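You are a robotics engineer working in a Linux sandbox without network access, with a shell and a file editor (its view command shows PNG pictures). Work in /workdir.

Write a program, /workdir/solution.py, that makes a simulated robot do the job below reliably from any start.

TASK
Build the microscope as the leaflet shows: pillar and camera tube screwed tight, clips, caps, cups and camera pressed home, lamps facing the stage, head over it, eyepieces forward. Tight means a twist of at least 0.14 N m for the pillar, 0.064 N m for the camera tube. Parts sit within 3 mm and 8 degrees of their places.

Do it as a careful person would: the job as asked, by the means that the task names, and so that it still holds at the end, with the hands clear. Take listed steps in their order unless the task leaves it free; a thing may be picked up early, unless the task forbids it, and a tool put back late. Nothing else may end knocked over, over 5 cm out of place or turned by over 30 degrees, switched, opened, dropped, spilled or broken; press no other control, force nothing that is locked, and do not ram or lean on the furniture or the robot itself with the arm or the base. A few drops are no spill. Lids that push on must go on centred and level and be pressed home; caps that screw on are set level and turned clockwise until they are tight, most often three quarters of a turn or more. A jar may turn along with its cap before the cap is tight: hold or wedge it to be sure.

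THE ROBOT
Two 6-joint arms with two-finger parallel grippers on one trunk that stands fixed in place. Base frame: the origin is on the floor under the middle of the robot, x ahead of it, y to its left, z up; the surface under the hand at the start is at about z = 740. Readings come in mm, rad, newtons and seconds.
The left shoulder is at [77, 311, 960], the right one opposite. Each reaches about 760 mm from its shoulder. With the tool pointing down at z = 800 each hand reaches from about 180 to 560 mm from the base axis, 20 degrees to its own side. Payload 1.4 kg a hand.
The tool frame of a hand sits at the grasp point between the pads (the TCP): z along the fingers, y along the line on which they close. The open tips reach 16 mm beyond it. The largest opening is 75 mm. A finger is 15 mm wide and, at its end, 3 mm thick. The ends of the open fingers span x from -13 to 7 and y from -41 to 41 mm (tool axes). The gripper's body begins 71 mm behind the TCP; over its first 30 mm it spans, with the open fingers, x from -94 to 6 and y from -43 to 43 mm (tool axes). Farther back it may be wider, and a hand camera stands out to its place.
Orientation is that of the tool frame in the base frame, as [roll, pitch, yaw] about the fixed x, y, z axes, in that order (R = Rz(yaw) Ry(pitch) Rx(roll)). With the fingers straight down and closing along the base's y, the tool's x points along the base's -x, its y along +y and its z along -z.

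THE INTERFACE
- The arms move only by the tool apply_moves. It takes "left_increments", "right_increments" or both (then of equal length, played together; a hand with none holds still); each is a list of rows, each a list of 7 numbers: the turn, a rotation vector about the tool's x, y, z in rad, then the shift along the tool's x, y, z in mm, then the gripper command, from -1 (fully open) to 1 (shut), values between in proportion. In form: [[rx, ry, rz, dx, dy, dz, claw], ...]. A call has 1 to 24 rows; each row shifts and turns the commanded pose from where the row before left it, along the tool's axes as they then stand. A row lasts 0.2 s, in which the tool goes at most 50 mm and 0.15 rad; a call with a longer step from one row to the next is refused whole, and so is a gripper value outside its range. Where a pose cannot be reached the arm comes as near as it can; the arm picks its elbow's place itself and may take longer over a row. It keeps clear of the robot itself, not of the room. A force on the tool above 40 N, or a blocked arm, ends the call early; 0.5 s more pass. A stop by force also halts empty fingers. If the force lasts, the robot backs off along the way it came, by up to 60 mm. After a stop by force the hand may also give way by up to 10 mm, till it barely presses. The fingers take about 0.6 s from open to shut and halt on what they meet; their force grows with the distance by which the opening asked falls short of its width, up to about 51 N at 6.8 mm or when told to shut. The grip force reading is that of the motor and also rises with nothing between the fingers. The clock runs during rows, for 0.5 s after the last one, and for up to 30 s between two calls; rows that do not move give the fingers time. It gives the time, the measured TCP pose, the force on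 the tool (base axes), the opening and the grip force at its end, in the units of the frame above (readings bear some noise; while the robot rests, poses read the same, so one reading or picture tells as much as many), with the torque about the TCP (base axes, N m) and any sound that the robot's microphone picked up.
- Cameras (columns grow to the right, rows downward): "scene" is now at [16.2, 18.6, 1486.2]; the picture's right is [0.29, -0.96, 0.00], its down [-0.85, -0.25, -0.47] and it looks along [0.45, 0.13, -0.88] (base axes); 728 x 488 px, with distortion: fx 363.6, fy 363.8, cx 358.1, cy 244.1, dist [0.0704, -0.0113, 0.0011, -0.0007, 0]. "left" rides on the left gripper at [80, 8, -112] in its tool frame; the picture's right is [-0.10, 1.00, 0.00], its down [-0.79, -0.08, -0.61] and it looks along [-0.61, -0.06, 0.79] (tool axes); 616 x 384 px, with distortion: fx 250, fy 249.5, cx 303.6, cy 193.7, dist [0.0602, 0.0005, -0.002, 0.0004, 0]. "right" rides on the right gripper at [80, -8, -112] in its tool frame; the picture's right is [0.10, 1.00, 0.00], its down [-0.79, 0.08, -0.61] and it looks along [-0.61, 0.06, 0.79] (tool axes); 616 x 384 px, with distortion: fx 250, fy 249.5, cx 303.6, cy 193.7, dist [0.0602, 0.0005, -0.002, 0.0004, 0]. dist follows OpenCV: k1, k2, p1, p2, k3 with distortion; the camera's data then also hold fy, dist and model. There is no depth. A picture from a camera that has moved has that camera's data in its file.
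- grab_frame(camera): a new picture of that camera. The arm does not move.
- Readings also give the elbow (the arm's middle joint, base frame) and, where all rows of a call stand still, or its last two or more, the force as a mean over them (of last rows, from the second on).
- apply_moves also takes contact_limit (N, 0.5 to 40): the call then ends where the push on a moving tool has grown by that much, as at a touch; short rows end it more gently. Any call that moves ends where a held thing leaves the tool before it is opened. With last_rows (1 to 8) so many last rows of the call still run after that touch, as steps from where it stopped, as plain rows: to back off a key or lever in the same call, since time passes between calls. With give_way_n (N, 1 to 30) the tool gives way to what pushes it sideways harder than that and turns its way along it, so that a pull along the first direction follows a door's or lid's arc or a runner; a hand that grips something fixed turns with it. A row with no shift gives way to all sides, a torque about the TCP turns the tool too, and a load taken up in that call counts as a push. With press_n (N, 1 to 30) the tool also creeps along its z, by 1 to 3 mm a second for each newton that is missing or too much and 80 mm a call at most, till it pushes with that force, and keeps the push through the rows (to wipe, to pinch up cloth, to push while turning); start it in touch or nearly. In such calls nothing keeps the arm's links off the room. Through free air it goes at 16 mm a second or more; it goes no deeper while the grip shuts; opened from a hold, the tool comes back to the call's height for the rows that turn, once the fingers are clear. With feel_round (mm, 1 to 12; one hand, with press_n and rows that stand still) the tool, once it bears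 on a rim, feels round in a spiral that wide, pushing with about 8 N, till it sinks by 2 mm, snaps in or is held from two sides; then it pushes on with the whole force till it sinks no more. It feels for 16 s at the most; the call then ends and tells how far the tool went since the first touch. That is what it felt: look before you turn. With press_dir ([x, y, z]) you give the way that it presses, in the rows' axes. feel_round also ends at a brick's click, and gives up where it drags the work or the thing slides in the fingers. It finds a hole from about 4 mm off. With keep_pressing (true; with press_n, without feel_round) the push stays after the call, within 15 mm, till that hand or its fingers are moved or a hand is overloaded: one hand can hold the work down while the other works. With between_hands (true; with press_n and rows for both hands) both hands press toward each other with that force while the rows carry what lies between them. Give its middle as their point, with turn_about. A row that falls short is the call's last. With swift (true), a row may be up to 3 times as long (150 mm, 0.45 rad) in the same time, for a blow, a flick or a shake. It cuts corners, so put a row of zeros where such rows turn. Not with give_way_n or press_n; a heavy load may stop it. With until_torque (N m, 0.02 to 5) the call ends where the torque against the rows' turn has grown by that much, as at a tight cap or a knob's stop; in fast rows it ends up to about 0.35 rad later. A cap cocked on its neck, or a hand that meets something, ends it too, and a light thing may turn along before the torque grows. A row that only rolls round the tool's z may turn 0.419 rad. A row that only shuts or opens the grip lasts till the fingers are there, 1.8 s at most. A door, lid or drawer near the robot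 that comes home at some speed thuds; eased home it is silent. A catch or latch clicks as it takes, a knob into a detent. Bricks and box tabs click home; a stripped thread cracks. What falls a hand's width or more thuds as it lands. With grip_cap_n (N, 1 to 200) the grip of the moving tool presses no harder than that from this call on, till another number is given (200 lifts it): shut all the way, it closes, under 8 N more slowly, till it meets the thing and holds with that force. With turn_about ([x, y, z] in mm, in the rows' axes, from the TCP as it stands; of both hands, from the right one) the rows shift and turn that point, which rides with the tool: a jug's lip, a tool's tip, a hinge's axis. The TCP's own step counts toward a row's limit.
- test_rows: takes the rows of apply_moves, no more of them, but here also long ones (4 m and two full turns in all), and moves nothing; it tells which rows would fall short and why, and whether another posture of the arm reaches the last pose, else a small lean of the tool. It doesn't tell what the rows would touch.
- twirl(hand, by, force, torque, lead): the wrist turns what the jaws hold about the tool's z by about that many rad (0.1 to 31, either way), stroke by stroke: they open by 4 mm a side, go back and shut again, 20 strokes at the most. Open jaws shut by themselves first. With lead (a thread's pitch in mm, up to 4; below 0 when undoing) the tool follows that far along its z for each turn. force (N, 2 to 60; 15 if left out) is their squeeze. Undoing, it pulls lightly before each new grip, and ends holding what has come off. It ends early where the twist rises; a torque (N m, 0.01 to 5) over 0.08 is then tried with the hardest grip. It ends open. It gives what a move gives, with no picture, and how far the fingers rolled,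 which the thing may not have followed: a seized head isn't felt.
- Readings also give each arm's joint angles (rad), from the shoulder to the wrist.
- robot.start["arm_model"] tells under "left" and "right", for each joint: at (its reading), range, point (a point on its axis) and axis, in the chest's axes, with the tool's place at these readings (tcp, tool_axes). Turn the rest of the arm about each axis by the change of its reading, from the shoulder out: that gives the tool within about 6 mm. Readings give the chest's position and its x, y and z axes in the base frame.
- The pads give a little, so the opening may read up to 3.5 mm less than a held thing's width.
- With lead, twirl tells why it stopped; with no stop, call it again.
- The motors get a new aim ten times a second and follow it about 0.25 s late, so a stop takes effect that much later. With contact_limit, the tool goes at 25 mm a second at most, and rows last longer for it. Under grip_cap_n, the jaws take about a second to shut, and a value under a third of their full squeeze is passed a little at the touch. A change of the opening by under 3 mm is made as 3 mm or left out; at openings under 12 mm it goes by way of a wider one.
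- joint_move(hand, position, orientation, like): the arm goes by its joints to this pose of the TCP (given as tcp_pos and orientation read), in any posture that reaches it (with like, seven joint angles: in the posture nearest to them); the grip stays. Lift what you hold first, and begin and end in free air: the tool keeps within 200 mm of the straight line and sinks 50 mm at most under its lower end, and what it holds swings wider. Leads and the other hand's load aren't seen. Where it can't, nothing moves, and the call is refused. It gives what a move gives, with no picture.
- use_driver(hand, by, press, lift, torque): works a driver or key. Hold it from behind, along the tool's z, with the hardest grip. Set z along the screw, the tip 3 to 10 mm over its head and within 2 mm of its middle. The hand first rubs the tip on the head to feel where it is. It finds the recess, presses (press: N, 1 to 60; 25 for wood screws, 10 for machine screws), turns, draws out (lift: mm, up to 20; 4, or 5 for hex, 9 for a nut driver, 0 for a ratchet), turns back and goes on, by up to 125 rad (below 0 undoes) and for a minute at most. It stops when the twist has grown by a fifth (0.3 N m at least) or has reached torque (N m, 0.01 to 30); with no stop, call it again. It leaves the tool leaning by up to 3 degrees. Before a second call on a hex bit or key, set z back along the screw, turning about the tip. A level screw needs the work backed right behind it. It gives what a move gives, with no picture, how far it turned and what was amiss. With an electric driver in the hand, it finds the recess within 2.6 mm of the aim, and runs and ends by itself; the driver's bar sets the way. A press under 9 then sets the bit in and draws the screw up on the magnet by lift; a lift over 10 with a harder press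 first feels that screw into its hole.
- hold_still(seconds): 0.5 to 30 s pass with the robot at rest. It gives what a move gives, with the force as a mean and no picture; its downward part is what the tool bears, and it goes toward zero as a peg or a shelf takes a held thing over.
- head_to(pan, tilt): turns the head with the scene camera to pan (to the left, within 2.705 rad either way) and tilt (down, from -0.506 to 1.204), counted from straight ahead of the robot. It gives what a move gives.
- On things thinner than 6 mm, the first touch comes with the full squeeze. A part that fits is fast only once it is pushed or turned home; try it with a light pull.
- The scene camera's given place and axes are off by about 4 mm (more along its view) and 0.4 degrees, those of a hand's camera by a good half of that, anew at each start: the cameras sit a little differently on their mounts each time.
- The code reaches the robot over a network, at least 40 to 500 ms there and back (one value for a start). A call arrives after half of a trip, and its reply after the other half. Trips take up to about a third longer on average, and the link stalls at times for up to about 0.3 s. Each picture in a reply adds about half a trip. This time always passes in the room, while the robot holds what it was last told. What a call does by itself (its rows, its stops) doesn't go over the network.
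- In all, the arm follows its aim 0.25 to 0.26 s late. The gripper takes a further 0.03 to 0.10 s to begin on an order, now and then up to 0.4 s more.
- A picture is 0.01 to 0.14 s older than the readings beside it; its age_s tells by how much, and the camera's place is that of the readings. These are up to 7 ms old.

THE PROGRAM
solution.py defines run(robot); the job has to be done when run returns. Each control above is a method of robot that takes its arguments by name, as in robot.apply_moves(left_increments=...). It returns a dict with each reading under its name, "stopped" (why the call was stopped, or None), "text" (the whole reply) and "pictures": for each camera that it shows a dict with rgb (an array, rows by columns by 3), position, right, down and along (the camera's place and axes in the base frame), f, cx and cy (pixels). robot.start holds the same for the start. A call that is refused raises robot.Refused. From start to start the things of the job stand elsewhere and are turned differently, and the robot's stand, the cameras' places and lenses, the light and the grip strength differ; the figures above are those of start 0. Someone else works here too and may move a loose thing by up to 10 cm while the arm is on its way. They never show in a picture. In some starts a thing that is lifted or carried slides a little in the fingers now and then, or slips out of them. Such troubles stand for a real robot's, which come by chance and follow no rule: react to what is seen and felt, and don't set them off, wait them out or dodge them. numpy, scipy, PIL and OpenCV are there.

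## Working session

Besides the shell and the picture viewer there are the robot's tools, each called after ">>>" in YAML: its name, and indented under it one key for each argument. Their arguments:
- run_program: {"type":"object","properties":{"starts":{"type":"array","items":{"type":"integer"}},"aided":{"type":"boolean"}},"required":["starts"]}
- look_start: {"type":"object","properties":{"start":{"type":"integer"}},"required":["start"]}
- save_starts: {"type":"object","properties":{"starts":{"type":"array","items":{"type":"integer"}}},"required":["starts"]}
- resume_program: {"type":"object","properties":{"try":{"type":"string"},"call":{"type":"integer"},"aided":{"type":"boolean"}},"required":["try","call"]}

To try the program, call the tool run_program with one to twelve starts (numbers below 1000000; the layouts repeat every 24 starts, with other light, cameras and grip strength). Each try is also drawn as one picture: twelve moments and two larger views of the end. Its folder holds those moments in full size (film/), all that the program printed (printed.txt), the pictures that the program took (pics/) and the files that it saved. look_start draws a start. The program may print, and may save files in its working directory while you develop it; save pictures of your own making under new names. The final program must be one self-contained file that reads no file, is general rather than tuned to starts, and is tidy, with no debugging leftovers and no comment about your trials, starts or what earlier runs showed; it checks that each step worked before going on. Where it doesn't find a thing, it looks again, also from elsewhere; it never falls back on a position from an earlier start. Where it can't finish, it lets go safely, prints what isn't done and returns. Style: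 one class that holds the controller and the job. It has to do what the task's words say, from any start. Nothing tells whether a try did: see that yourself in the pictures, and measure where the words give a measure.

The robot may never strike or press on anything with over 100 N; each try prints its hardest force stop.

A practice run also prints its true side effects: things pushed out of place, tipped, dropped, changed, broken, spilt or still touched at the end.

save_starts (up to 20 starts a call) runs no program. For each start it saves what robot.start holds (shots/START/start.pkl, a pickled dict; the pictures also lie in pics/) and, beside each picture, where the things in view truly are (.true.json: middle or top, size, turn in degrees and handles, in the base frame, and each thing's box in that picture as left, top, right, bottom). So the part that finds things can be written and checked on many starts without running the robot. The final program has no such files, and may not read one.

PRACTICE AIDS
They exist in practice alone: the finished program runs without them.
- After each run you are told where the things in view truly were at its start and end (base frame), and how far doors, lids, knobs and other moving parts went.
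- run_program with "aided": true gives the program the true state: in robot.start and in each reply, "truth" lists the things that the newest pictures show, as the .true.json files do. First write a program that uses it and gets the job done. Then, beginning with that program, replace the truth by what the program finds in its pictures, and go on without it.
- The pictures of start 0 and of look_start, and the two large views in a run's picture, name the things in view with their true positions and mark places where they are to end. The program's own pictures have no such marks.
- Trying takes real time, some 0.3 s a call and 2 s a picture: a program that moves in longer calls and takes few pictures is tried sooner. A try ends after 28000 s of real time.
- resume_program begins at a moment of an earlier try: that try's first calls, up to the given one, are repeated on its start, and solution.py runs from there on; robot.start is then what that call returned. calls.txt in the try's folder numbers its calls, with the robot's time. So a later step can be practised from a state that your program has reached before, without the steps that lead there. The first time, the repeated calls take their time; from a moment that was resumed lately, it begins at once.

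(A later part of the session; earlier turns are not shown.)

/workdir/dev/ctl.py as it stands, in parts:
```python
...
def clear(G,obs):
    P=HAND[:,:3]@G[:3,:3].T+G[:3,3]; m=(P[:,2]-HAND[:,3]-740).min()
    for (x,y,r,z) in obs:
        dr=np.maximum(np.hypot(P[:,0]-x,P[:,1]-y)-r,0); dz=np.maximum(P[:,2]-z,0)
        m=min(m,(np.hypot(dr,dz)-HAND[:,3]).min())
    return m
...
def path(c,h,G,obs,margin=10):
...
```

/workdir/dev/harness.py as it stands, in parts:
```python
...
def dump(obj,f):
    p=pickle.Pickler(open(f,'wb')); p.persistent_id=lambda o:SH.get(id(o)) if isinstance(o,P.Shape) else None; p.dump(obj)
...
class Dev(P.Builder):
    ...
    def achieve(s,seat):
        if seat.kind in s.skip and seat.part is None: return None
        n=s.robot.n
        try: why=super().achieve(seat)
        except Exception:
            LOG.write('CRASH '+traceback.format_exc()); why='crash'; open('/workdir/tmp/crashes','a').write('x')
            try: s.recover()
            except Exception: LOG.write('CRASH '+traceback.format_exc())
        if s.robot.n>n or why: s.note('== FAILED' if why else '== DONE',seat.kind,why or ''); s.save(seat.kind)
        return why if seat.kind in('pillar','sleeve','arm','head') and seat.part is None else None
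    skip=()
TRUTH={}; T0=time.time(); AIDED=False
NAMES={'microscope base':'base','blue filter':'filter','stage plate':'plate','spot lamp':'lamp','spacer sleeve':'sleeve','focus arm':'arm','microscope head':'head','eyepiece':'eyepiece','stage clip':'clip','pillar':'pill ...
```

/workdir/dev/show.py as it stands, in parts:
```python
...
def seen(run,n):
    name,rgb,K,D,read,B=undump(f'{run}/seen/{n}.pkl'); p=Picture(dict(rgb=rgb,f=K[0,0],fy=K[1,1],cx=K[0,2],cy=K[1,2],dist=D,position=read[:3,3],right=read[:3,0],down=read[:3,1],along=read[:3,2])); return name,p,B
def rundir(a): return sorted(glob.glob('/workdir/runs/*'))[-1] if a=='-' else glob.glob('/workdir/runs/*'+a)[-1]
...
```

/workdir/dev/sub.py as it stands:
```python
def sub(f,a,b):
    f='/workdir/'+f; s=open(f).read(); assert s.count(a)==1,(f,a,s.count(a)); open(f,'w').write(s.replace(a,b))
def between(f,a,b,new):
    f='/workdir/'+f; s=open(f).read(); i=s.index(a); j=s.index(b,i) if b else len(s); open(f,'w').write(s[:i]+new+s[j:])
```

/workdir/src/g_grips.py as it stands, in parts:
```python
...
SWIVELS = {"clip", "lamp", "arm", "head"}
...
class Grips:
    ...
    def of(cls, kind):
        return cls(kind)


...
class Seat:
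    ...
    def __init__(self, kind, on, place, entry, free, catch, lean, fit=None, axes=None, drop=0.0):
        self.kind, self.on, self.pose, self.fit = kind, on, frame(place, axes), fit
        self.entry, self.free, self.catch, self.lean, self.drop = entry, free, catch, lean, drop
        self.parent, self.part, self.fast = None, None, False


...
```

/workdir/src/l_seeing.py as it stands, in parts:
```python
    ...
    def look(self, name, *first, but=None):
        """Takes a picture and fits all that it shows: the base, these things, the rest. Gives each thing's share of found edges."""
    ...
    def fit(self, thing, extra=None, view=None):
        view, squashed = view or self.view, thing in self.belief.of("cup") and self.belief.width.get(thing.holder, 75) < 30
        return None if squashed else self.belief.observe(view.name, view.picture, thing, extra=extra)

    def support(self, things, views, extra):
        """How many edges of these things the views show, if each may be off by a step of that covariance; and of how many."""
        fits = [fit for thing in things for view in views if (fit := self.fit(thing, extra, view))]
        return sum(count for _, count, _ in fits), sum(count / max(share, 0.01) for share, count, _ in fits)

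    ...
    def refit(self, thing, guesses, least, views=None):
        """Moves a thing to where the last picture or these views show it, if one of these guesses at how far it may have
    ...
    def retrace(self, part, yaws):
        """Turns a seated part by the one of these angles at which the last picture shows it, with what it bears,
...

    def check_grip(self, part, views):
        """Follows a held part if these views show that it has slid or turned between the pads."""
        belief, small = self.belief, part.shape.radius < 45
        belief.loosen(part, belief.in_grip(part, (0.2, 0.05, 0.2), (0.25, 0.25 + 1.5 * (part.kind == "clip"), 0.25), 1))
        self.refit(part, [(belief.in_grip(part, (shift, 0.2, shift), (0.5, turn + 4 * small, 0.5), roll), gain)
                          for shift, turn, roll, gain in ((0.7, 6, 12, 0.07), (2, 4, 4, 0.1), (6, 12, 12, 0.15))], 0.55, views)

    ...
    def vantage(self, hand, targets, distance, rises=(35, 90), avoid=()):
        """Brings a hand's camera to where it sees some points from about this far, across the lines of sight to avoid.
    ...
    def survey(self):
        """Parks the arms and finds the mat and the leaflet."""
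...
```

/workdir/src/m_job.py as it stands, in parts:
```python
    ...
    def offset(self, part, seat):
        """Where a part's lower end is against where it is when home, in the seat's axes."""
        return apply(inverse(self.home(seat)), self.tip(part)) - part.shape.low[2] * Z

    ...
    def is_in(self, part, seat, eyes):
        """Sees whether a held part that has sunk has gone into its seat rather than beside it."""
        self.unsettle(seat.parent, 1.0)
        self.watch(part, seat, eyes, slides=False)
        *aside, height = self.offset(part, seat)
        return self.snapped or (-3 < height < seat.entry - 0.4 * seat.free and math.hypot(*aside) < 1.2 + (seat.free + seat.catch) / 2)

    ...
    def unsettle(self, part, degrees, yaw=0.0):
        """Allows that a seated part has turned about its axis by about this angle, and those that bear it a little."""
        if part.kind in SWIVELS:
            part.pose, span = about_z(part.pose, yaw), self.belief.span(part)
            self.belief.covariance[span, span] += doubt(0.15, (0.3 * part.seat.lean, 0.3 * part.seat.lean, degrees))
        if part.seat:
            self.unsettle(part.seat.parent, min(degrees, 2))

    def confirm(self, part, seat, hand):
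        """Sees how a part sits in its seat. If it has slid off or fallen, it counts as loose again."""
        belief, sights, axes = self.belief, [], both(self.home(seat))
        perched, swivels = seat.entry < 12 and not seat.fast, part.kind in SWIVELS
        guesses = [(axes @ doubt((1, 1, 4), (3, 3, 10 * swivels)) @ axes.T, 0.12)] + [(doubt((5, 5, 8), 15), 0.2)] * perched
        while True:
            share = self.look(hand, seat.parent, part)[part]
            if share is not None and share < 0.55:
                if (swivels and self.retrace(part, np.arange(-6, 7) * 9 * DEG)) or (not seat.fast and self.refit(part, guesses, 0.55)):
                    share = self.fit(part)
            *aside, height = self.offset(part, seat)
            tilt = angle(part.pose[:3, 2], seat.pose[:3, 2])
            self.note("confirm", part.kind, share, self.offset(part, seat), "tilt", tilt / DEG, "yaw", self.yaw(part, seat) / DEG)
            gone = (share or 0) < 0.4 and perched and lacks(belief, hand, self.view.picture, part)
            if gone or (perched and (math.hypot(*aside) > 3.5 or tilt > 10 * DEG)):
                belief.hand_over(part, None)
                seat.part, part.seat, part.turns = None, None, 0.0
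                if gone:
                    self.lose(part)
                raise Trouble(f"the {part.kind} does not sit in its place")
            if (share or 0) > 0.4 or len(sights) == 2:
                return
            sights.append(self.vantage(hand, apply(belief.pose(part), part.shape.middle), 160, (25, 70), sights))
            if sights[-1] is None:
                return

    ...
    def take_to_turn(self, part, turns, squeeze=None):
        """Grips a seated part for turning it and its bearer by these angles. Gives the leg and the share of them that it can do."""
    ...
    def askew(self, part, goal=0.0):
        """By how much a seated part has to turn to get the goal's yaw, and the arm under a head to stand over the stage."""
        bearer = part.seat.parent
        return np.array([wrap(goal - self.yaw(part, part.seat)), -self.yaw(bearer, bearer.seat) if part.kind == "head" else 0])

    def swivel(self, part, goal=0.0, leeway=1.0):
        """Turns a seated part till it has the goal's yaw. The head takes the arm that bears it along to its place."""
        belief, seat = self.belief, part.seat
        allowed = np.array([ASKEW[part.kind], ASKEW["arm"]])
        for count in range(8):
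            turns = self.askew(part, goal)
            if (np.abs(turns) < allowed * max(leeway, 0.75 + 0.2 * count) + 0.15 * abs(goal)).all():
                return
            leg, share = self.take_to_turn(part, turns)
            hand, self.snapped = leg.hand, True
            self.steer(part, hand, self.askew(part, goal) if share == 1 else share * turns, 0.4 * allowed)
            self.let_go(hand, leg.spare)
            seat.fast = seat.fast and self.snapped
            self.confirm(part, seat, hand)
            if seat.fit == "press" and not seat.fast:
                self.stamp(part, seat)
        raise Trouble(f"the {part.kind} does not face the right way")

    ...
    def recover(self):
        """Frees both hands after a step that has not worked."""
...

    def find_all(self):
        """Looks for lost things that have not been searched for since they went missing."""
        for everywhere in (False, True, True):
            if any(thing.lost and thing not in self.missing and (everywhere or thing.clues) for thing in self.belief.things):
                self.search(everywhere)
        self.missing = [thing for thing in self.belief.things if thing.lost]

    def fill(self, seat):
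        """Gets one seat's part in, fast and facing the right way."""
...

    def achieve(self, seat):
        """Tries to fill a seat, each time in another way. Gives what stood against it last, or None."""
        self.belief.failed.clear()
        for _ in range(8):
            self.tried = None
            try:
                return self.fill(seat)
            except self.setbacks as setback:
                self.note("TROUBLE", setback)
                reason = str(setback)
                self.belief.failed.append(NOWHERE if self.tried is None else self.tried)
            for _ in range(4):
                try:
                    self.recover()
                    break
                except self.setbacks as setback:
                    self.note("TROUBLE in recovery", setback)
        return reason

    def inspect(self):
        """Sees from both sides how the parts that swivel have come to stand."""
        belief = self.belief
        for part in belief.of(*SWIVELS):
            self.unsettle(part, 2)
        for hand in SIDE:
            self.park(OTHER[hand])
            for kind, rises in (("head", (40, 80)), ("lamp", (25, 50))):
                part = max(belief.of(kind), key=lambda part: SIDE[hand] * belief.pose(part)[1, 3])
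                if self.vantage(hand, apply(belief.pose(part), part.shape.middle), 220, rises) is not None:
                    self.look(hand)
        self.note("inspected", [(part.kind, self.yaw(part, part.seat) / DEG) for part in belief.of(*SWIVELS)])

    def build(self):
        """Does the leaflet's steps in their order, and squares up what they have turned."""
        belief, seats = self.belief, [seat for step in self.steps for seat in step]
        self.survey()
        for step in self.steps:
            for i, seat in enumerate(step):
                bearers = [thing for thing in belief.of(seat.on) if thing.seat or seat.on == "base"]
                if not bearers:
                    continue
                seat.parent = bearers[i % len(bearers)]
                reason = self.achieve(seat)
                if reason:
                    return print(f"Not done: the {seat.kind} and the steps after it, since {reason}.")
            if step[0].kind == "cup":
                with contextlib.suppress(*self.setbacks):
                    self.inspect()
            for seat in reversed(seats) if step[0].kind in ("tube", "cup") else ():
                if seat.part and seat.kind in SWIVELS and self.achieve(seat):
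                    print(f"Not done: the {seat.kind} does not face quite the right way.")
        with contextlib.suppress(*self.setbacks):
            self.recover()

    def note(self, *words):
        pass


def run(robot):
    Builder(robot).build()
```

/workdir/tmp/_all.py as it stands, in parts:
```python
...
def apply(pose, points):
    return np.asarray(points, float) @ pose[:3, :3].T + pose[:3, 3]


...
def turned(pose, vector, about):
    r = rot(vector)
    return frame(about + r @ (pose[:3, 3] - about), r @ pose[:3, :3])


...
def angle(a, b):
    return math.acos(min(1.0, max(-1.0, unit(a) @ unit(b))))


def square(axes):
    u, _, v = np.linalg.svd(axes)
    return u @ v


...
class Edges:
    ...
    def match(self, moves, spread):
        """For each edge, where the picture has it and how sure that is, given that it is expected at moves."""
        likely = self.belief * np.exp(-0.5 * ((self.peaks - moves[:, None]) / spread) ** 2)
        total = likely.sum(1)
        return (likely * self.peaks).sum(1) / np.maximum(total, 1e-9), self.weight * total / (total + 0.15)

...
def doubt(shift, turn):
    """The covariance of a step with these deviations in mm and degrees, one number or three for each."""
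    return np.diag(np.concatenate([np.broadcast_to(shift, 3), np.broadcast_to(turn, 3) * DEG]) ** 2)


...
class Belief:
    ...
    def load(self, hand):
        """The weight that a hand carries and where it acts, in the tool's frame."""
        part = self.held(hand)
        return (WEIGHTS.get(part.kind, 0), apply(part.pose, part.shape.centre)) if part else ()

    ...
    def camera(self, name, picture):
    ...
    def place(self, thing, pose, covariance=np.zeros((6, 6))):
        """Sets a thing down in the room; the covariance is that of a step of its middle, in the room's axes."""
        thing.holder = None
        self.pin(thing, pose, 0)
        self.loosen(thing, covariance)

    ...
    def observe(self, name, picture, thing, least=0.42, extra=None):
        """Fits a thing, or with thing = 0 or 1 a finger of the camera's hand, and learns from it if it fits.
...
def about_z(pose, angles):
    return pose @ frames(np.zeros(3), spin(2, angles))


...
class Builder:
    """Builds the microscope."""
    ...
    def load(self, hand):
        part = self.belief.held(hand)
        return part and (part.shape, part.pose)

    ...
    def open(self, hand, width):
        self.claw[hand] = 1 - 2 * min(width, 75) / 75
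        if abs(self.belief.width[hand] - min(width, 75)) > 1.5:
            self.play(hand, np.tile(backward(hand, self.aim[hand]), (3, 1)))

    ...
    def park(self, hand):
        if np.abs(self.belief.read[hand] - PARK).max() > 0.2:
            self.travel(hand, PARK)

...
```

```bash
cd /workdir/dev; cat > t57.py <<'EOF'
"full-circle yaw scans of seated clips/lamps at confirms"
from show import *
import re
out=[]
for st in sys.argv[1:]:
    run=rundir('035_start'+st); T=pickle.load(open(run+'/truth.pkl','rb'))
    for l in open(run+'/log.txt'):
        m=re.match(r'(\d+) confirm (clip|lamp)',l)
        if not m: continue
        n,k=int(m[1]),m[2]
        if not os.path.exists(f'{run}/seen/{n}.pkl'): continue
        name,p,B=seen(run,n); c=B.pose(name)[:3,3]
        ts=[t for t in B.things if t.kind==k and t.seat]
        if not ts: continue
        t=min(ts,key=lambda t:np.linalg.norm(B.pose(t)[:3,3]-c)); P=B.pose(t)
        cs=[x for x in T.get(n,[]) if x['name'].endswith(k)]
        x=min(cs,key=lambda x:np.linalg.norm(P[:3,3]-x['centre'])) if cs else None
        wy=math.atan2(P[1,0],P[0,0])/DEG
        err=None if x is None or np.linalg.norm(P[:3,3]-x['centre'])>50 else (x['yaw']-wy+180)%360-180
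        pose=t.pose; R=[]; t0=time.time()
        for y in np.arange(40)*9:
            t.pose=about_z(pose,y*DEG); f=B.observe(name,p,t,extra=doubt(0.7,(1,1,4)))
            R.append((f[1],f[1]/max(f[0],0.01),f[2][5]/DEG) if f else (0,0,0))
        t.pose=pose; R=np.array(R); C=B.camera(name,p)[0]; s=P[:3,3]-C[:3,3]
        out.append((st,n,k,err,R,angle(s,-Z)/DEG,np.linalg.norm(s)))
        M=R[:,0]-0.7*(R[:,1]-R[:,0]); b=M.argmax(); far=np.abs((np.arange(40)-b+20)%40-20)>1
        print(st,n,k,'true',None if err is None else round(err),'best',(b*9+R[b,2]+180)//1%360-180,'M0 %.0f/%.0f best %.0f/%.0f second %.0f'%(M[0],R[0,1],M[b],R[b,1],M[far].max()),'view %.0f %.0f'%out[-1][5:],'%.1fs'%(time.time()-t0),flush=True)
pickle.dump(out,open('/workdir/tmp/t57_%s.pkl'%sys.argv[1],'wb'))
EOF
(timeout 500 python t57.py 4 5 9 10 11 14 > ../tmp/a.txt 2>&1 &  timeout 500 python t57.py 15 19 20 21 22 23 > ../tmp/b.txt 2>&1; wait); cat ../tmp/a.txt ../tmp/b.txt | cut -c1-100 | awk '{ $NF=""; print }' | head -150
```

```text
4 411 clip true 1 best 64.0 M0 0/0 best 13/25 second 8 view 86 184 
4 414 clip true -24 best -23.0 M0 11/50 best 22/43 second 20 view 64 179 
4 451 clip true -13 best -19.0 M0 7/44 best 16/38 second 9 view 76 178 
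4 566 clip true 29 best 30.0 M0 19/27 best 38/62 second 22 view 82 187 
4 587 clip true 8 best 11.0 M0 10/42 best 17/44 second 11 view 76 178 
4 612 clip true -2 best 0.0 M0 25/49 best 25/49 second 15 view 74 180 
4 644 lamp true -21 best -23.0 M0 43/70 best 46/69 second 44 view 42 189 
4 824 lamp true -1 best -1.0 M0 83/116 best 83/116 second 43 view 17 205 
5 417 clip true -2 best 26.0 M0 21/30 best 25/38 second 24 view 86 180 
5 436 clip true -1 best 0.0 M0 26/62 best 26/62 second 5 view 61 180 
5 459 clip true -1 best -1.0 M0 21/66 best 26/66 second 22 view 62 179 
5 547 clip true 10 best 42.0 M0 10/18 best 21/38 second 19 view 84 186 
5 566 clip true 0 best 0.0 M0 28/70 best 28/70 second 7 view 61 178 
5 592 clip true 1 best 0.0 M0 24/69 best 28/70 second 25 view 60 179 
5 630 lamp true 0 best -1.0 M0 15/21 best 15/21 second 13 view 86 184 
5 692 lamp true -6 best 0.0 M0 44/74 best 44/74 second 33 view 86 183 
5 717 lamp true 3 best 59.0 M0 18/42 best 19/42 second 19 view 76 179 
5 745 lamp true 0 best 0.0 M0 69/101 best 72/102 second 63 view 54 183 
5 772 lamp true -1 best 0.0 M0 77/112 best 77/112 second 31 view 64 183 
5 1661 lamp true 1 best -8.0 M0 28/68 best 29/66 second 28 view 82 179 
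9 641 clip true -2 best -109.0 M0 9/50 best 11/64 second 9 view 17 187 
9 658 clip true 0 best -1.0 M0 39/72 best 43/76 second 38 view 31 184 
9 773 lamp true 0 best -1.0 M0 72/116 best 73/115 second 72 view 18 187 
9 789 lamp true 0 best -1.0 M0 40/55 best 43/59 second 43 view 32 185 
9 855 lamp true 0 best 0.0 M0 80/118 best 80/118 second 26 view 19 191 
9 873 lamp true 2 best 0.0 M0 66/96 best 66/96 second 52 view 59 185 
9 894 lamp true 1 best 0.0 M0 57/79 best 57/79 second 2 view 47 186 
10 233 clip true 0 best 5.0 M0 28/69 best 28/69 second 12 view 19 188 
10 252 clip true 0 best 0.0 M0 27/77 best 27/78 second 4 view 42 178 
10 771 clip true -2 best 50.0 M0 12/34 best 23/40 second 20 view 85 188 
10 792 clip true 0 best -1.0 M0 26/71 best 27/72 second 22 view 53 184 
10 868 lamp true -3 best -1.0 M0 35/55 best 37/59 second 33 view 79 180 
10 890 lamp true 0 best -1.0 M0 73/102 best 73/102 second 26 view 63 187 
10 965 lamp true -1 best -1.0 M0 57/94 best 57/94 second 8 view 12 189 
10 984 lamp true 0 best 0.0 M0 56/78 best 56/78 second 6 view 46 191 
10 1009 lamp true 1 best 0.0 M0 68/100 best 68/100 second 20 view 57 188 
10 1933 lamp true 0 best -4.0 M0 48/79 best 50/84 second 45 view 73 185 
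10 1951 lamp true 0 best 0.0 M0 50/81 best 50/81 second 12 view 9 191 
11 236 clip true 9 best -2.0 M0 19/32 best 19/32 second 17 view 81 175 
11 258 clip true 0 best -1.0 M0 16/66 best 17/67 second 12 view 55 183 
11 283 clip true 0 best -1.0 M0 17/72 best 20/72 second 12 view 48 185 
11 397 clip true 1 best 26.0 M0 23/42 best 24/43 second 23 view 85 181 
11 416 clip true 1 best -1.0 M0 24/72 best 25/73 second 24 view 53 184 
11 457 lamp true -2 best -1.0 M0 66/110 best 66/110 second 53 view 78 189 
11 477 lamp true -6 best -16.0 M0 23/86 best 43/85 second 42 view 67 184 
11 497 lamp true 1 best 0.0 M0 63/102 best 63/102 second 17 view 7 190 
11 542 lamp true 0 best 2.0 M0 63/104 best 67/110 second 58 view 45 192 
11 560 lamp true 4 best 2.0 M0 29/58 best 29/64 second 27 view 72 185 
11 581 lamp true 1 best 1.0 M0 42/69 best 45/72 second 41 view 60 181 
11 605 lamp true 0 best 0.0 M0 60/95 best 60/95 second 19 view 62 186 
11 1508 lamp true -2 best -4.0 M0 39/68 best 39/70 second 35 view 81 176 
11 1528 lamp true 0 best 0.0 M0 63/94 best 63/94 second 11 view 5 190 
14 305 clip true 11 best -47.0 M0 15/28 best 27/44 second 25 view 85 184 
14 392 clip true 0 best 26.0 M0 9/24 best 27/55 second 22 view 84 186 
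14 411 clip true 1 best 0.0 M0 -1/30 best 28/69 second 26 view 53 178 
14 470 lamp true -3 best 0.0 M0 55/80 best 55/80 second 30 view 86 181 
14 493 lamp true 0 best 0.0 M0 80/112 best 80/112 second 27 view 62 182 
14 797 lamp true -3 best -1.0 M0 74/115 best 74/115 second 48 view 84 179 
14 816 lamp true 6 best -70.0 M0 13/64 best 18/65 second 15 view 74 178 
14 837 lamp true 0 best 0.0 M0 55/78 best 55/78 second 34 view 61 182 
14 889 lamp true -39 best -41.0 M0 24/72 best 56/88 second 48 view 76 182 
15 281 clip true 21 best -152.0 M0 27/50 best 38/66 second 37 view 85 180 
15 908 lamp true 0 best -1.0 M0 25/34 best 25/34 second 16 view 78 174 
15 1006 lamp true 0 best 0.0 M0 57/83 best 57/83 second 5 view 11 181 
15 1024 lamp true 4 best 6.0 M0 45/91 best 47/82 second 43 view 66 179 
15 1042 lamp true 2 best 2.0 M0 60/89 best 63/88 second 59 view 52 181 
15 1651 lamp true 2 best -3.0 M0 45/70 best 49/74 second 42 view 81 176 
19 435 clip true 0 best 5.0 M0 23/68 best 23/68 second 10 view 18 193 
19 539 clip true 0 best 27.0 M0 42/66 best 44/74 second 44 view 84 191 
19 579 lamp true 0 best 0.0 M0 77/110 best 77/110 second 27 view 22 208 
19 599 lamp true 0 best -1.0 M0 40/58 best 40/58 second 38 view 33 185 
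19 636 lamp true -1 best 0.0 M0 83/121 best 83/121 second 50 view 41 192 
19 657 lamp true 2 best 102.0 M0 33/74 best 44/85 second 39 view 69 182 
19 677 lamp true 0 best -1.0 M0 54/76 best 55/79 second 45 view 43 188 
20 450 clip true 4 best 7.0 M0 17/51 best 24/45 second 23 view 83 183 
20 468 clip true 1 best 0.0 M0 26/76 best 28/77 second -0 view 40 181 
20 562 clip true 3 best -67.0 M0 5/29 best 31/67 second 25 view 86 183 
20 581 clip true 51 best -77.0 M0 -15/58 best -0/58 second -0 view 45 181 
20 584 clip true 0 best -1.0 M0 33/69 best 33/69 second 3 view 48 188 
20 606 clip true 0 best -1.0 M0 29/74 best 29/74 second -2 view 47 180 
20 667 lamp true 0 best -1.0 M0 63/100 best 72/111 second 53 view 12 189 
20 738 lamp true 0 best -1.0 M0 82/118 best 82/118 second 35 view 17 205 
20 760 lamp true 1 best 0.0 M0 60/90 best 76/110 second 58 view 40 181 
20 784 lamp true 0 best 0.0 M0 51/73 best 51/73 second 20 view 28 188 
20 1588 lamp true 0 best -1.0 M0 64/99 best 64/99 second 4 view 6 186 
20 1608 lamp true 1 best 0.0 M0 50/82 best 54/84 second 51 view 7 188 
21 303 clip true 1 best -124.0 M0 7/23 best 21/60 second 19 view 85 184 
21 399 clip true 1 best 0.0 M0 15/56 best 16/56 second 3 view 12 189 
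21 421 clip true 1 best 0.0 M0 31/78 best 31/78 second 31 view 42 177 
21 442 clip true 0 best 2.0 M0 17/54 best 19/54 second 9 view 9 198 
21 463 clip true 0 best -1.0 M0 22/74 best 22/74 second 1 view 47 177 
21 483 clip true 0 best 0.0 M0 21/55 best 21/55 second 1 view 48 174 
21 505 clip true 1 best -1.0 M0 28/60 best 28/60 second 14 view 55 170 
21 524 clip true 1 best 0.0 M0 0/0 best 21/31 second 8 view 9 199 
21 542 clip true 1 best 0.0 M0 27/73 best 27/73 second -3 view 49 173 
21 561 clip true 1 best 0.0 M0 25/57 best 27/56 second 18 view 3 200 
21 634 lamp true 1 best 4.0 M0 17/23 best 17/23 second 17 view 84 186 
21 671 lamp true 3 best 1.0 M0 21/28 best 21/28 second 15 view 82 191 
21 690 lamp true 0 best -1.0 M0 78/109 best 78/109 second 27 view 57 185 
21 1555 lamp true -1 best -2.0 M0 55/92 best 55/92 second 47 view 66 185 
21 1576 lamp true 0 best -1.0 M0 54/80 best 54/80 second 4 view 10 190 
22 340 clip true 0 best -109.0 M0 22/48 best 26/45 second 23 view 84 185 
22 483 clip true 0 best -1.0 M0 14/70 best 16/70 second 3 view 17 190 
22 521 lamp true 0 best 0.0 M0 19/64 best 38/67 second 20 view 84 185 
22 540 lamp true 0 best 0.0 M0 54/80 best 54/80 second 15 view 43 187 
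22 603 lamp true 0 best -1.0 M0 74/112 best 79/120 second 63 view 12 190 
22 620 lamp true 1 best 1.0 M0 55/82 best 55/82 second 53 view 61 186 
22 640 lamp true 1 best 0.0 M0 58/90 best 58/90 second 3 view 49 183 
22 1514 lamp true 1 best -1.0 M0 48/83 best 48/83 second 38 view 72 183 
23 248 clip true 2 best -9.0 M0 25/38 best 27/41 second 26 view 84 186 
23 265 clip true 0 best 0.0 M0 34/77 best 34/77 second -2 view 37 185 
23 743 clip true 2 best 0.0 M0 20/34 best 20/34 second 20 view 83 188 
23 764 clip true 0 best -1.0 M0 32/78 best 32/78 second -4 view 39 187 
23 800 lamp true -5 best 0.0 M0 47/81 best 47/81 second 25 view 86 187 
23 817 lamp true 1 best -1.0 M0 51/74 best 51/74 second 16 view 29 188 
23 960 lamp true 0 best -1.0 M0 61/87 best 70/102 second 54 view 11 210 
23 981 lamp true 1 best -1.0 M0 53/73 best 53/72 second 46 view 42 186 
```

```bash
cd /workdir/dev; python - <<'EOF'
from sub import *
between('src/m_job.py','    def inspect(self):','    def note(self','''    def inspect(self):
        """Sees from above and from both sides how the parts that swivel have come to stand."""
        belief = self.belief
        for hand in SIDE:
            self.park(OTHER[hand])
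            for kind in ("head", "lamp"):
                part = max(belief.of(kind), key=lambda part: SIDE[hand] * belief.pose(part)[1, 3])
                self.unsettle(part, 2)
                if self.vantage(hand, apply(belief.pose(part), part.shape.middle), 200, (40, 80)) is not None:
                    self.look(hand)
                    for thing in belief.of("lamp", "clip") if kind == "lamp" else ():
                        self.bearing(thing)
        self.note("inspected", [(part.kind, self.yaw(part, part.seat) / DEG) for part in belief.of(*SWIVELS)])

    def square_up(self):
        """Turns back what the later steps have turned."""
        for _ in range(2):
            with contextlib.suppress(*self.setbacks):
                self.inspect()
            seats = [part.seat for kind, leeway in (("clip", 1.7), ("lamp", 1.25), ("head", 1.1)) for part in self.belief.of(kind)
                     if part.seat and not self.square(part, 0, leeway)]
            if not [self.achieve(seat) for seat in seats].count(None):
                return

    def build(self):
        """Does the leaflet's steps in their order."""
        self.survey()
        for step in self.steps:
            for i, seat in enumerate(step):
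                bearers = [thing for thing in self.belief.of(seat.on) if thing.seat or seat.on == "base"]
                seat.parent = bearers[i % len(bearers)]
                self.achieve(seat)
                if seat.part is None:
                    return
            if step[0].kind == "tube":
                self.achieve(seat.parent.seat)
        self.square_up()

    def work(self):
        """Builds the microscope, clears the hands and tells what is not done."""
        with contextlib.suppress(*self.setbacks):
            self.build()
        self.clear()
        undone = [seat for step in self.steps for seat in step if seat.flaw]
        for seat in undone:
            print(f"Not done: the {seat.kind} on the {seat.on}: {seat.flaw}.")
        if not undone:
            print("The microscope is built.")

''')
between('src/m_job.py','    def achieve(self, seat):','    def inspect(self):','''    def achieve(self, seat):
        """Tries to fill a seat, each time in another way. Gives what stood against it last, or None."""
        self.belief.failed.clear()
        for _ in range(8):
            self.tried = seat.flaw = None
            try:
                return self.fill(seat)
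            except self.setbacks as setback:
                self.note("TROUBLE", setback)
                seat.flaw = str(setback)
                self.belief.failed.append(NOWHERE if self.tried is None else self.tried)
            self.clear()
        return seat.flaw

''')
sub('src/m_job.py','''    def find_all(self):''','''    def clear(self):
        """Keeps at freeing the hands when something comes in between."""
        for _ in range(4):
            try:
                return self.recover()
            except self.setbacks as setback:
                self.note("TROUBLE in recovery", setback)

    def find_all(self):''')
sub('src/m_job.py','Builder(robot).build()','Builder(robot).work()')
sub('src/g_grips.py','self.parent, self.part, self.fast = None, None, False','self.parent, self.part, self.fast, self.flaw = None, None, False, "its turn has not come"')
between('src/m_job.py','    def swivel(self, part','            leg, share = self.take_to_turn(part, turns)','''    def square(self, part, goal, leeway):
        """Whether a seated part has the goal's yaw, within so many times what is allowed."""
        return (np.abs(self.askew(part, goal)) < leeway * np.array([ASKEW[part.kind], ASKEW["arm"]]) + 0.15 * abs(goal)).all()

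    def swivel(self, part, goal=0.0):
        """Turns a seated part till it has the goal's yaw. The head takes the arm that bears it along to its place."""
        seat, allowed = part.seat, np.array([ASKEW[part.kind], ASKEW["arm"]])
        for count in range(8):
            if self.square(part, goal, max(1, 0.75 + 0.2 * count)):
                return
            turns = self.askew(part, goal)
''')
between('src/m_job.py','''        perched, swivels = seat.entry < 12''','''            *aside, height = self.offset(part, seat)
            tilt''','''        perched, swivels, slender = seat.entry < 12 and not seat.fast, part.kind in SWIVELS, part.kind in ("clip", "lamp")
        guesses = [(axes @ doubt((1, 1, 4), (3, 3, 10 * swivels)) @ axes.T, 0.12)] + [(doubt((5, 5, 8), 15), 0.2)] * perched
        while True:
            self.look(hand, seat.parent, but=part)
            plain = not slender or self.bearing(part)
            share = self.fit(part)
            if share is not None and share < 0.55:
                turned_off = swivels and not slender and self.retrace(part, np.arange(-6, 7) * 9 * DEG)
                if turned_off or (not seat.fast and self.refit(part, guesses, 0.55)):
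                    share = self.fit(part)
''')
sub('src/m_job.py','''            if (share or 0) > 0.4 or len(sights) == 2:
                return
            sights.append(self.vantage(hand, apply(belief.pose(part), part.shape.middle), 160, (25, 70), sights))''','''            if ((share or 0) > 0.4 and plain) or len(sights) == 2:
                return
            sights.append(self.vantage(hand, apply(belief.pose(part), part.shape.middle), 160, (25 + 15 * slender, 70), sights))''')
sub('src/l_seeing.py','''    def check_grip(self''','''    def bearing(self, part):
        """Finds which way a seated clip or lamp faces, trying all round. Tells whether the last picture shows that:
        it has to look down on the part."""
        pose, yaws, merits = part.pose, np.arange(40) * 9 * DEG, []
        if angle(self.belief.pose(part)[:3, 3] - self.view.picture.read[:3, 3], -Z) > 63 * DEG:
            return False
        for yaw in yaws:
            part.pose = about_z(pose, yaw)
            found, sought = self.support([part], [self.view], doubt(0.7, (1, 1, 4)))
            merits.append(1.7 * found - 0.7 * sought)
        part.pose, best = pose, np.argmax(merits)
        self.note("bearing", part.kind, merits[0], merits[best], yaws[best] / DEG)
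        if merits[best] > 14:
            self.unsettle(part, 4, yaws[best] * (merits[best] > merits[0] + 5))
            self.fit(part)
        return merits[best] > 14

    def check_grip(self''')
EOF
cat ../dev/sol_mech.py; grep -n "def look" -A16 ../src/l_seeing.py | head -5
```

```text
exec(open('/workdir/dev/harness.py').read())
def run(robot):
    global AIDED
    AIDED='truth' in robot.start; b=Dev(Tap(robot)); cfg={}; exec(open('/workdir/dev/cfg.py').read(),cfg)
    b.limit=cfg.get('LIMIT',999); S=int(os.getcwd().split('start')[-1].split('_')[0])
    if cfg.get('STATE'): b.restore(glob.glob('/workdir/runs/'+cfg['STATE'])[0]); b.survey=lambda:None
    try:
        if 'before' in cfg: cfg['before'](b,P,np,S)
        b.build(); b.note('== END')
    except SystemExit: b.note('== TIME UP')
    except Exception: LOG.write('CRASH '+traceback.format_exc())
6:    def look(self, name, *first, but=None):
7-        """Takes a picture and fits all that it shows: the base, these things, the rest. Gives each thing's share of found edges."""
8-        belief, held, shares = self.belief, self.belief.held(name), {}
9-        self.shoot(name)
10-        belief.distrust("scene", 0.06 * (name == "scene"))
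```

```bash
cd /workdir/dev; python - <<'EOF'
from sub import *
sub('src/m_job.py','self.retrace(part, np.arange(-6, 7) * 9 * DEG)','self.retrace(part, np.arange(-8, 9) * 9 * DEG)')
sub('dev/harness.py',"""        return why if seat.kind in('pillar','sleeve','arm','head') and seat.part is None else None
""","""        return why
    def build(s):
        s.survey()
        for step in s.steps:
            for i,seat in enumerate(step):
                bearers=[t for t in s.belief.of(seat.on) if t.seat or seat.on=='base']
                if not bearers: continue
                seat.parent=bearers[i%len(bearers)]; s.achieve(seat)
                if seat.part is None and seat.kind in('pillar','sleeve','arm','head'): return
            if step[0].kind=='tube': s.achieve(seat.parent.seat)
        s.square_up()
""")
sub('dev/harness.py',"""            try: s.recover()
""","""            seat.flaw='crash'
            try: s.recover()
""")
sub('dev/sol_mech.py',"b.build(); b.note('== END')","b.work(); b.note('== END')")
EOF
cp sol_mech.py ../solution.py; cd ..; for s in 4 20; do echo == $s; grep -n "" runs/035_start$s/log.txt | awk -F: '{$1="";print}' | awk '/plan plate/{f=1} /DONE plate|FAILED plate/{print; exit} f' | grep -v "review\|held\|poised\|watch" | cut -c1-190 | head -40; done
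```

```text
== 4
 125 plan plate 1.81 ((left 52.48))
 135 grasp plate [0.1 -0.8 -0.4|-0.1 0.1 -0.1] 58.10 60.00
 151 dipped 3.50 [-2.2  1.6  5.1]
 172 dipped 3.50 [-0.   0.4  3.6]
 179 confirm plate 0.82 [-0.8 -1.2  1.7] tilt 4.33 yaw -0.00 ~[-2.6 -1.  -1.6] t4/4 y-172.0 z764.0
 179 stamp left 45.00
 186 rubbed [1.4 0.5 -0.0|0.0 -0.2 0.1]
 188 confirm plate 0.86 [ 0.3 -1.1  1.2] tilt 5.40 yaw 0.00 ~[-2.7 -0.2 -1. ] t5/4 y-168.0 z763.0
 188 stamp left 45.00
 194 rubbed [0.9 -5.9 0.7|-1.0 -0.5 -0.6]
 196 confirm plate 0.86 [-0.5 -1.   1.3] tilt 4.56 yaw 0.00 ~[-1.9 -0.2 -1. ] t5/4 y-168.0 z763.0
 196 stamp left 45.00
 202 rubbed [0.9 -4.3 1.1|-0.9 -0.7 -0.5]
 204 confirm plate 0.86 [ 0.6 -0.8  1.2] tilt 5.57 yaw -0.00 ~[-3.  -0.5 -1. ] t6/4 y-168.0 z763.0
 204 TROUBLE the plate does not lie flat in its recess
 207 stamp left 45.00
 213 rubbed [0.6 -6.7 0.4|-0.9 -0.7 -0.6]
 215 confirm plate 0.86 [-0.7 -1.1  1.3] tilt 4.77 yaw 0.00 ~[-1.7 -0.1 -1. ] t5/4 y-168.0 z763.0
 215 stamp left 45.00
 220 rubbed [2.7 -3.4 0.6|-0.6 -0.7 -0.2]
 222 confirm plate 0.86 [-0.9 -1.1  1.3] tilt 4.72 yaw 0.00 ~[-1.5 -0.1 -1. ] t5/4 y-168.0 z763.0
 222 stamp left 45.00
 228 rubbed [3.2 -6.5 1.5|-1.0 -1.5 -0.4]
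 230 confirm plate 0.86 [-0.7 -1.3  1.3] tilt 4.68 yaw 0.00 ~[-1.7  0.1 -1. ] t5/4 y-168.0 z763.0
 230 TROUBLE the plate does not lie flat in its recess
 232 stamp left 45.00
 238 rubbed [0.7 -8.4 0.4|-1.1 -0.8 -1.0]
 240 confirm plate 0.86 [-1.9 -0.8  1.3] tilt 3.75 yaw 0.00 ~[-0.5 -0.3 -0.9] t4/4 y-168.0 z763.0
 240 stamp left 45.00
 246 rubbed [3.6 -3.8 0.8|-1.0 -1.1 -0.5]
 248 confirm plate 0.86 [-1.6 -1.2  1.1] tilt 3.89 yaw 0.00 ~[-0.8  0.1 -1.1] t4/4 y-167.0 z763.0
 248 stamp left 45.00
 253 rubbed [-0.1 -4.7 1.3|-0.4 -0.2 -0.5]
 255 confirm plate 0.86 [-0.7 -0.8  1.1] tilt 3.95 yaw 0.00 ~[-1.6  0.6 -1.2] t4/3 y-167.0 z763.0
 255 TROUBLE the plate does not lie flat in its recess
 257 stamp left 37.50
 264 rubbed [1.0 -0.9 2.2|0.3 -0.4 0.1]
 266 confirm plate 0.87 [-1.3  0.4  0.9] tilt 4.71 yaw 0.00 ~[-1.  -0.5 -1.4] t5/3 y-167.0 z763.0
 266 stamp left 37.50
 273 rubbed [1.5 -2.3 3.5|0.0 -0.6 -0.2]
== 20
 156 plan plate 1.66 ((left 29.98))
 169 grasp plate [-0.6 0.6 -0.1|0.1 -0.0 0.0] 58.90 60.00
 190 dipped 3.50 [2.1 1.2 4.1]
 203 dipped 3.50 [1.6 0.4 4.6]
 217 dipped 3.50 [ 0.3 -0.3  3.5]
 224 confirm plate 0.82 [ 2.4 -1.3  1.5] tilt 3.86 yaw -0.00 ~[ 0.6  1.5 -1.8] t4/4 y148.0 z764.0
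 224 stamp left 0.00
 232 rubbed [0.8 -0.9 2.8|-0.5 0.1 -0.1]
 234 confirm plate 0.86 [ 1.7 -1.   0.2] tilt 3.56 yaw 0.00 ~[ 0.7  2.  -3. ] t4/4 y147.0 z764.0
 234 stamp right 0.00
 245 rubbed [0.4 -0.3 3.2|-0.4 -0.3 -0.0]
 247 confirm plate 0.83 [ 2.2 -2.2  0.9] tilt 3.63 yaw -0.00 ~[-0.5  1.5 -2.3] t4/4 y147.0 z764.0
 247 stamp right 0.00
 253 rubbed [1.0 3.7 1.8|0.8 -0.2 -0.0]
 255 confirm plate 0.84 [ 2.8 -1.5  1.1] tilt 4.02 yaw 0.00 ~[ 0.5  1.  -2.1] t4/4 y147.0 z764.0
 255 TROUBLE the plate does not lie flat in its recess
 258 stamp left 0.00
 264 rubbed [0.9 -0.3 3.2|-0.1 -0.1 0.0]
 266 confirm plate 0.86 [ 1.7 -1.1  0.4] tilt 3.04 yaw 0.00 ~[ 0.6  1.9 -2.8] t3/4 y147.0 z764.0
 266 stamp right 0.00
 275 rubbed [0.3 -1.5 1.8|-0.3 -0.0 -0.2]
 277 confirm plate 0.81 [ 2.6 -2.1  1. ] tilt 3.59 yaw -0.00 ~[-0.3  2.1 -2.2] t4/4 y147.0 z764.0
 277 stamp right 0.00
 282 rubbed [0.2 1.6 2.5|0.1 -0.3 0.2]
 284 confirm plate 0.82 [ 2. -2.  1.] tilt 4.13 yaw -0.00 ~[-0.4  1.6 -2.2] t4/4 y147.0 z764.0
 284 TROUBLE the plate does not lie flat in its recess
 287 stamp left 0.00
 294 rubbed [-0.9 -1.0 2.6|-0.0 0.2 -0.1]
 296 confirm plate 0.86 [ 2.1 -1.4  0.3] tilt 2.24 yaw 0.00 ~[ 0.4  1.5 -2.9] t2/4 y147.0 z764.0
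 296 stamp right 7.50
 304 rubbed [-1.1 -0.5 1.8|-0.2 0.5 -0.0]
 306 confirm plate 0.86 [ 1.6 -1.4  0.3] tilt 1.72 yaw -0.00 ~[ 0.2  2.1 -3. ] t2/4 y146.0 z764.0
 306 stamp left 0.00
 315 rubbed [-0.4 -0.7 3.9|-0.1 -0.0 -0.1]
 317 confirm plate 0.86 [ 1.8 -1.1  0.3] tilt 2.63 yaw 0.00 ~[ 0.7  1.9 -3. ] t3/4 y146.0 z764.0
 317 TROUBLE the plate does not lie flat in its recess
 319 stamp right 7.50
 325 rubbed [0.2 0.5 2.1|-0.0 -0.0 -0.0]
 327 confirm plate 0.83 [ 1.9 -1.2  1.3] tilt 5.15 yaw -0.00 ~[ 0.7  1.9 -1.9] t5/4 y146.0 z764.0
 327 stamp right 15.00
```

```bash
cd /workdir; for d in runs/03[2-5]_start*; do for k in filter plate; do echo -n "$(basename $d) $k: "; grep -h "confirm $k" $d/log.txt | head -6 | sed -E 's/.*\[ *([^]]*)\] tilt ([0-9.]+) yaw [-0-9.]+( ~\[[^]]*\] t[0-9]+\/([0-9]+))?.*/\2(\4)/' | tr '\n' ' '; grep -h "stamp" $d/log.txt | awk '{print $4}' | head -1 | tr '\n' ' '; done; echo; done
```

```text
032_start1 filter: 0.00 032_start1 plate: 0.00 
032_start121 filter: 0.00 032_start121 plate: 0.00 
032_start25 filter: 032_start25 plate: 
032_start49 filter: 032_start49 plate: 
032_start73 filter: 032_start73 plate: 
032_start97 filter: 0.00 032_start97 plate: 0.00 
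033_start0 filter: 0.03(0) 033_start0 plate: 0.04(0) 
033_start1 filter: 0.05(0) 033_start1 plate: 0.54(3) 
033_start12 filter: 0.27(172) 033_start12 plate: 2.03() 
033_start13 filter: 0.04(0) 033_start13 plate: 0.07(0) 
033_start16 filter: 0.04(0) 033_start16 plate: 0.59(4) 
033_start17 filter: 033_start17 plate: 
033_start18 filter: 0.04(0) 033_start18 plate: 4.47() 0.03(0) 
033_start2 filter: 0.06(0) 033_start2 plate: 0.02(0) 
033_start3 filter: 0.06(0) 0.00 033_start3 plate: 0.03(0) 0.00 
033_start4 filter: 0.03(0) 60.00 033_start4 plate: 0.49(4) 60.00 
033_start6 filter: 0.04(0) 033_start6 plate: 0.05(0) 
033_start8 filter: 0.04(0) 033_start8 plate: 7.02() 
034_start1 filter: 034_start1 plate: 
035_start10 filter: 0.26(0) 0.15(0) 15.00 035_start10 plate: 3.53(3) 0.25(0) 15.00 
035_start11 filter: 0.08(0) 0.38(0) 7.50 035_start11 plate: 0.70(0) 0.61(0) 7.50 
035_start14 filter: 0.23(0) 0.31(0) 7.50 035_start14 plate: 4.66(4) 1.14(3) 2.87(3) 1.22(3) 7.50 
035_start15 filter: 0.26(0) 0.62(0) 0.00 035_start15 plate: 0.85(0) 0.42(0) 0.00 
035_start19 filter: 0.32(0) 0.72(0) 0.00 035_start19 plate: 5.76(4) 0.36(0) 0.00 
035_start20 filter: 0.33(0) 0.45(0) 0.00 035_start20 plate: 3.86(4) 3.56(4) 3.63(4) 4.02(4) 3.04(4) 3.59(4) 0.00 
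035_start21 filter: 0.41(0) 0.84(0) 0.00 035_start21 plate: 4.25(3) 1.87(3) 1.72(3) 0.00 
035_start22 filter: 6.92(7) 0.21(0) 7.50 035_start22 plate: 0.66(0) 0.18(0) 7.50 
035_start23 filter: 0.41(0) 0.21(0) 0.00 035_start23 plate: 6.87(4) 0.45(0) 0.00 
035_start4 filter: 0.31(0) 0.44(0) 45.00 035_start4 plate: 4.33(4) 5.40(4) 4.56(4) 5.57(4) 4.77(4) 4.72(4) 45.00 
035_start5 filter: 0.53(0) 0.30(0) 22.50 035_start5 plate: 0.54(0) 0.29(0) 22.50 
035_start9 filter: 4.58(6) 0.22(0) 0.00 035_start9 plate: 0.69(0) 0.61(0) 0.00 
```

```bash
cd /workdir; sed -n 95,269p src/k_control.py
```

```text
        self.belief.push[hand] = np.zeros(6)
        self.play(hand, np.array(aims))

    def reading(self, hand, tool):
        """What an arm's joints read when its tool truly has this pose."""
        joints = backward(hand, inverse(self.belief.foot(hand)) @ tool)
        return joints - self.belief.bend(hand, joints - self.belief.bend(hand, joints))

    def load(self, hand):
        part = self.belief.held(hand)
        return part and (part.shape, part.pose)

    def heavy(self, hand):
        return self.belief.load(hand)[:1] > (0.35,)

    def room(self, hand, width=None):
        """The least gap that an arm leaves as it stands, with its fingers as they are or at this opening."""
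        belief = self.belief
        return min(Space(belief, hand).clearance(belief.posture(hand), belief.width[hand] if width is None else width, self.load(hand)))

    def route(self, hand, posture):
        belief = self.belief
        return Space(belief, hand).route(belief.posture(hand), posture, belief.width[hand], self.load(hand))

    def anchor(self, hand):
        """Commands the present pose outright now and then, since a long chain of increments drifts."""
        aim = self.aim[hand]
        if self.drift[hand] > 12 and self.room(hand) > 8:
            with contextlib.suppress(self.robot.Refused):
                self.take(self.robot.joint_move(hand=hand, position=aim[:3, 3].tolist(), like=list(self.reply[hand + "_joint angles"]),
                                                orientation=Rotation.from_matrix(aim[:3, :3]).as_euler("xyz").tolist()))
                self.drift[hand] = 0

    def travel(self, hand, posture):
        """Goes to a posture by a way that is free."""
        route = self.route(hand, posture)
        if route is None and self.room(hand) < 20:
            self.back_off(hand, 50)
            route = self.route(hand, posture)
        if route is None:
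            raise Trouble(f"the {hand} arm finds no free way")
        self.anchor(hand)
        speed = 18 if self.heavy(hand) else 28 if self.load(hand) else 36
        self.follow(hand, [joints - self.belief.bend(hand, joints) for joints in route], speed)
        self.anchor(hand)

    def go(self, hand, tool):
        self.travel(hand, Space(self.belief, hand).postures(tool))

    def slide(self, hand, tool, speed=8):
        """Takes the tool to a pose along a straight line."""
        start = self.belief.pose(hand)
        step = difference(tool, start)
        shares = np.linspace(0, 1, 2 + int(np.linalg.norm(step[:3]) / 15))[1:]
        path = np.array([self.reading(hand, nudged(start, share * step)) for share in shares])
        if slack(path).min() < -0.02:
            raise Trouble(f"the {hand} arm cannot reach")
        self.follow(hand, path, speed)

    def withdraw(self, hand, *steps):
        """Shifts the tool by the first of these steps, or of their halves, that leaves most room, as far as the arm reaches."""
        belief, space = self.belief, Space(self.belief, hand)
        tools = np.array([[shifted(belief.pose(hand), share * scale * step) for share in (0.25, 0.5, 1)]
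                          for scale in (1, 0.5) for step in steps])
        reads = np.clip(space.postures(tools) - space.bend, JOINT_LOW + 0.02, JOINT_HIGH - 0.02)
        room = np.minimum(*space.clearance(reads + space.bend, belief.width[hand], self.load(hand)))
        astray = np.linalg.norm((space.tools(reads + space.bend) - tools)[..., :3, 3], axis=-1).max(1)
        merit = np.minimum(room.min(1), 0) + 0.05 * np.minimum(room[:, -1], 10) - 0.4 * np.arange(len(tools)) - 0.5 * astray
        self.follow(hand, reads[merit.argmax()], 12)

    def back_off(self, hand, far):
        back = -self.belief.pose(hand)[:3, 2]
        self.withdraw(hand, far * back, far * unit(Z + back), far * Z)

    def relax(self, hand):
        """Takes back all of an arm's push."""
        read = self.belief.read[hand]
        self.belief.push[hand] = np.zeros(6)
        self.play(hand, np.linspace(backward(hand, self.aim[hand]), read + self.lead(hand, read), 4)[1:])

    def settle(self, hand, tool, point=None, loose=None, tolerance=0.8):
        """Brings a point that rides with the tool to where it is at this pose, less exactly along the loose direction.

        The last millimetres are left to the wrist, and to the joints that friction lets go on the way they went."""
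        point, weigh = tool[:3, 3] if point is None else point, np.eye(6) * [1, 1, 1, 55, 55, 55]
        if loose is not None:
            weigh[:3, :3] -= 0.8 * np.outer(loose, loose)
        for _ in range(9 if loose is None else 14):
            read, friction = self.belief.read[hand], self.friction(hand, self.belief.read[hand])
            steps = both(self.belief.foot(hand)) @ lever(point - tool[:3, 3]) @ jacobian(hand, self.belief.posture(hand))
            moves, miss = weigh @ steps, weigh @ lever(point - tool[:3, 3]) @ difference(tool, self.belief.pose(hand))
            if np.linalg.norm(miss[:3]) < tolerance and np.linalg.norm(miss[3:]) < 1.1 * tolerance:
                break
            aim = backward(hand, self.aim[hand])
            lag = aim - read - self.lead(hand, read)
            if np.linalg.norm(steps[:3] @ (lag - np.clip(lag, -1.3 * friction, 1.3 * friction))) > 12 + 5 * self.heavy(hand):
                self.note("STRAINED", (lag * 1e3).round().tolist())
                self.relax(hand)
                break
            miss *= min(1, 9 / np.linalg.norm(miss[:3]))
            way = np.clip(lag / friction, -1, 1)
            jump = np.linalg.norm(moves, axis=0) * friction * 0.2
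            choices = []
            for free in (np.array([*arm, 1, 1, 1], bool) for arm in np.ndindex(2, 2, 2)):
                turn = np.zeros(6)
                turn[free] = np.linalg.lstsq(moves[:, free], miss, rcond=None)[0]
                risk = (jump * free * np.where(turn * way > 0, 0.7, 1.5))
                choices.append((np.sum((moves @ turn - miss) ** 2) + risk @ risk, turn))
            turn = min(choices, key=lambda choice: choice[0])[1]
            turn *= np.abs(turn) * np.linalg.norm(moves, axis=0) > 0.25
            back = friction * (np.sign(turn) * np.maximum(0.6 - way * np.sign(turn), 0) - 0.8 * way * (turn == 0))
            self.play(hand, aim + np.outer([0.6, 1, 1, 1], back) + np.outer([0.1, 0.45, 0.75, 0.9], turn))
        return lever(point - tool[:3, 3]) @ difference(tool, self.belief.pose(hand))

    def fall(self, hand, point):
        """The step of a point that rides with the tool when the shoulder alone lowers it by a radian."""
        return self.belief.foot(hand)[:3, :3] @ jacobian(hand, self.belief.posture(hand), apply(inverse(self.belief.foot(hand)), point))[:3, 1]

    def dip(self, hand, point, axis, depth):
        """Moves a point that rides with the tool against an axis by the shoulder alone, which makes for a sure path.

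        Friction holds the other joints. If the point meets something, it bears on it with a few newtons."""
        read, aim = self.belief.read[hand], backward(hand, self.aim[hand])
        inside, rest, way = apply(inverse(self.belief.pose(hand)), point), read + self.lead(hand, read), np.sign(depth)
        end = rest[1] + way * self.friction(hand, read)[1] - depth / (self.fall(hand, point) @ axis)
        aims = np.tile((aim + rest) / 2, (4, 1))
        for extra in (0, 0.005, 0.010, 0.016):
            aims[:, 1] = np.linspace(backward(hand, self.aim[hand])[1], end + way * extra, 5)[1:]
            self.play(hand, aims)
            if way * ((point - apply(self.belief.pose(hand), inside)) @ axis - depth) > -0.6:
                break

    def bear(self, hand, path, point, forces, **options):
        """Runs through tool poses while a point that rides with the tool pushes with these forces, one for each."""
        belief = self.belief
        inside, aims, last, way = apply(inverse(belief.pose(hand)), point), [], belief.read[hand], np.zeros(6)
        belief.push[hand] = np.zeros(6)
        for tool, force in zip(path, np.broadcast_to(forces, (len(path), 3))):
            read = self.reading(hand, tool)
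            push = jacobian(hand, read, apply(forward(hand, read), inside))[:3].T @ force * 1e-3
            way = np.where(np.abs(read - last) > 0.002, np.sign(read - last), way) * bool(aims)
            way[1] = way[1] or 0.8 * np.clip(push[1] / 0.5, -1, 1)
            give = 1 / STIFFNESS + belief.errors[belief.span(hand, FLEX)]
            aims.append(read + self.lead(hand, read) + push * give + way * self.friction(hand, read))
            last = read
        belief.push[hand] = push
        self.play(hand, np.array(aims), **options)

    def twist(self, hand, pose):
        """The torque in N m that a tool gives about the z axis of a pose."""
        arm = (self.belief.pose(hand)[:3, 3] - pose[:3, 3]) * 1e-3
        return -(self.reply[hand + "_wrist_torque"] + cross(arm, self.reply[hand + "_wrist_force"])) @ pose[:3, 2]

    def open(self, hand, width):
        self.claw[hand] = 1 - 2 * min(width, 75) / 75
        if abs(self.belief.width[hand] - min(width, 75)) > 1.5:
            self.play(hand, np.tile(backward(hand, self.aim[hand]), (3, 1)))

    def narrow(self, hand, width):
        """Closes empty fingers as far as this opening, once they have nothing between them."""
        if width < self.belief.width[hand]:
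            for _ in range(3):
                if min(self.room(hand, opening) for opening in np.linspace(width, self.belief.width[hand], 6)) < 4:
                    self.back_off(hand, 35)
            self.open(hand, width)

    def shut(self, hand, force):
        self.claw[hand] = 1.0
        self.play(hand, np.tile(backward(hand, self.aim[hand]), (3, 1)), grip_cap_n=force)
        return self.belief.width[hand]

    def park(self, hand):
        if np.abs(self.belief.read[hand] - PARK).max() > 0.2:
            self.travel(hand, PARK)
```

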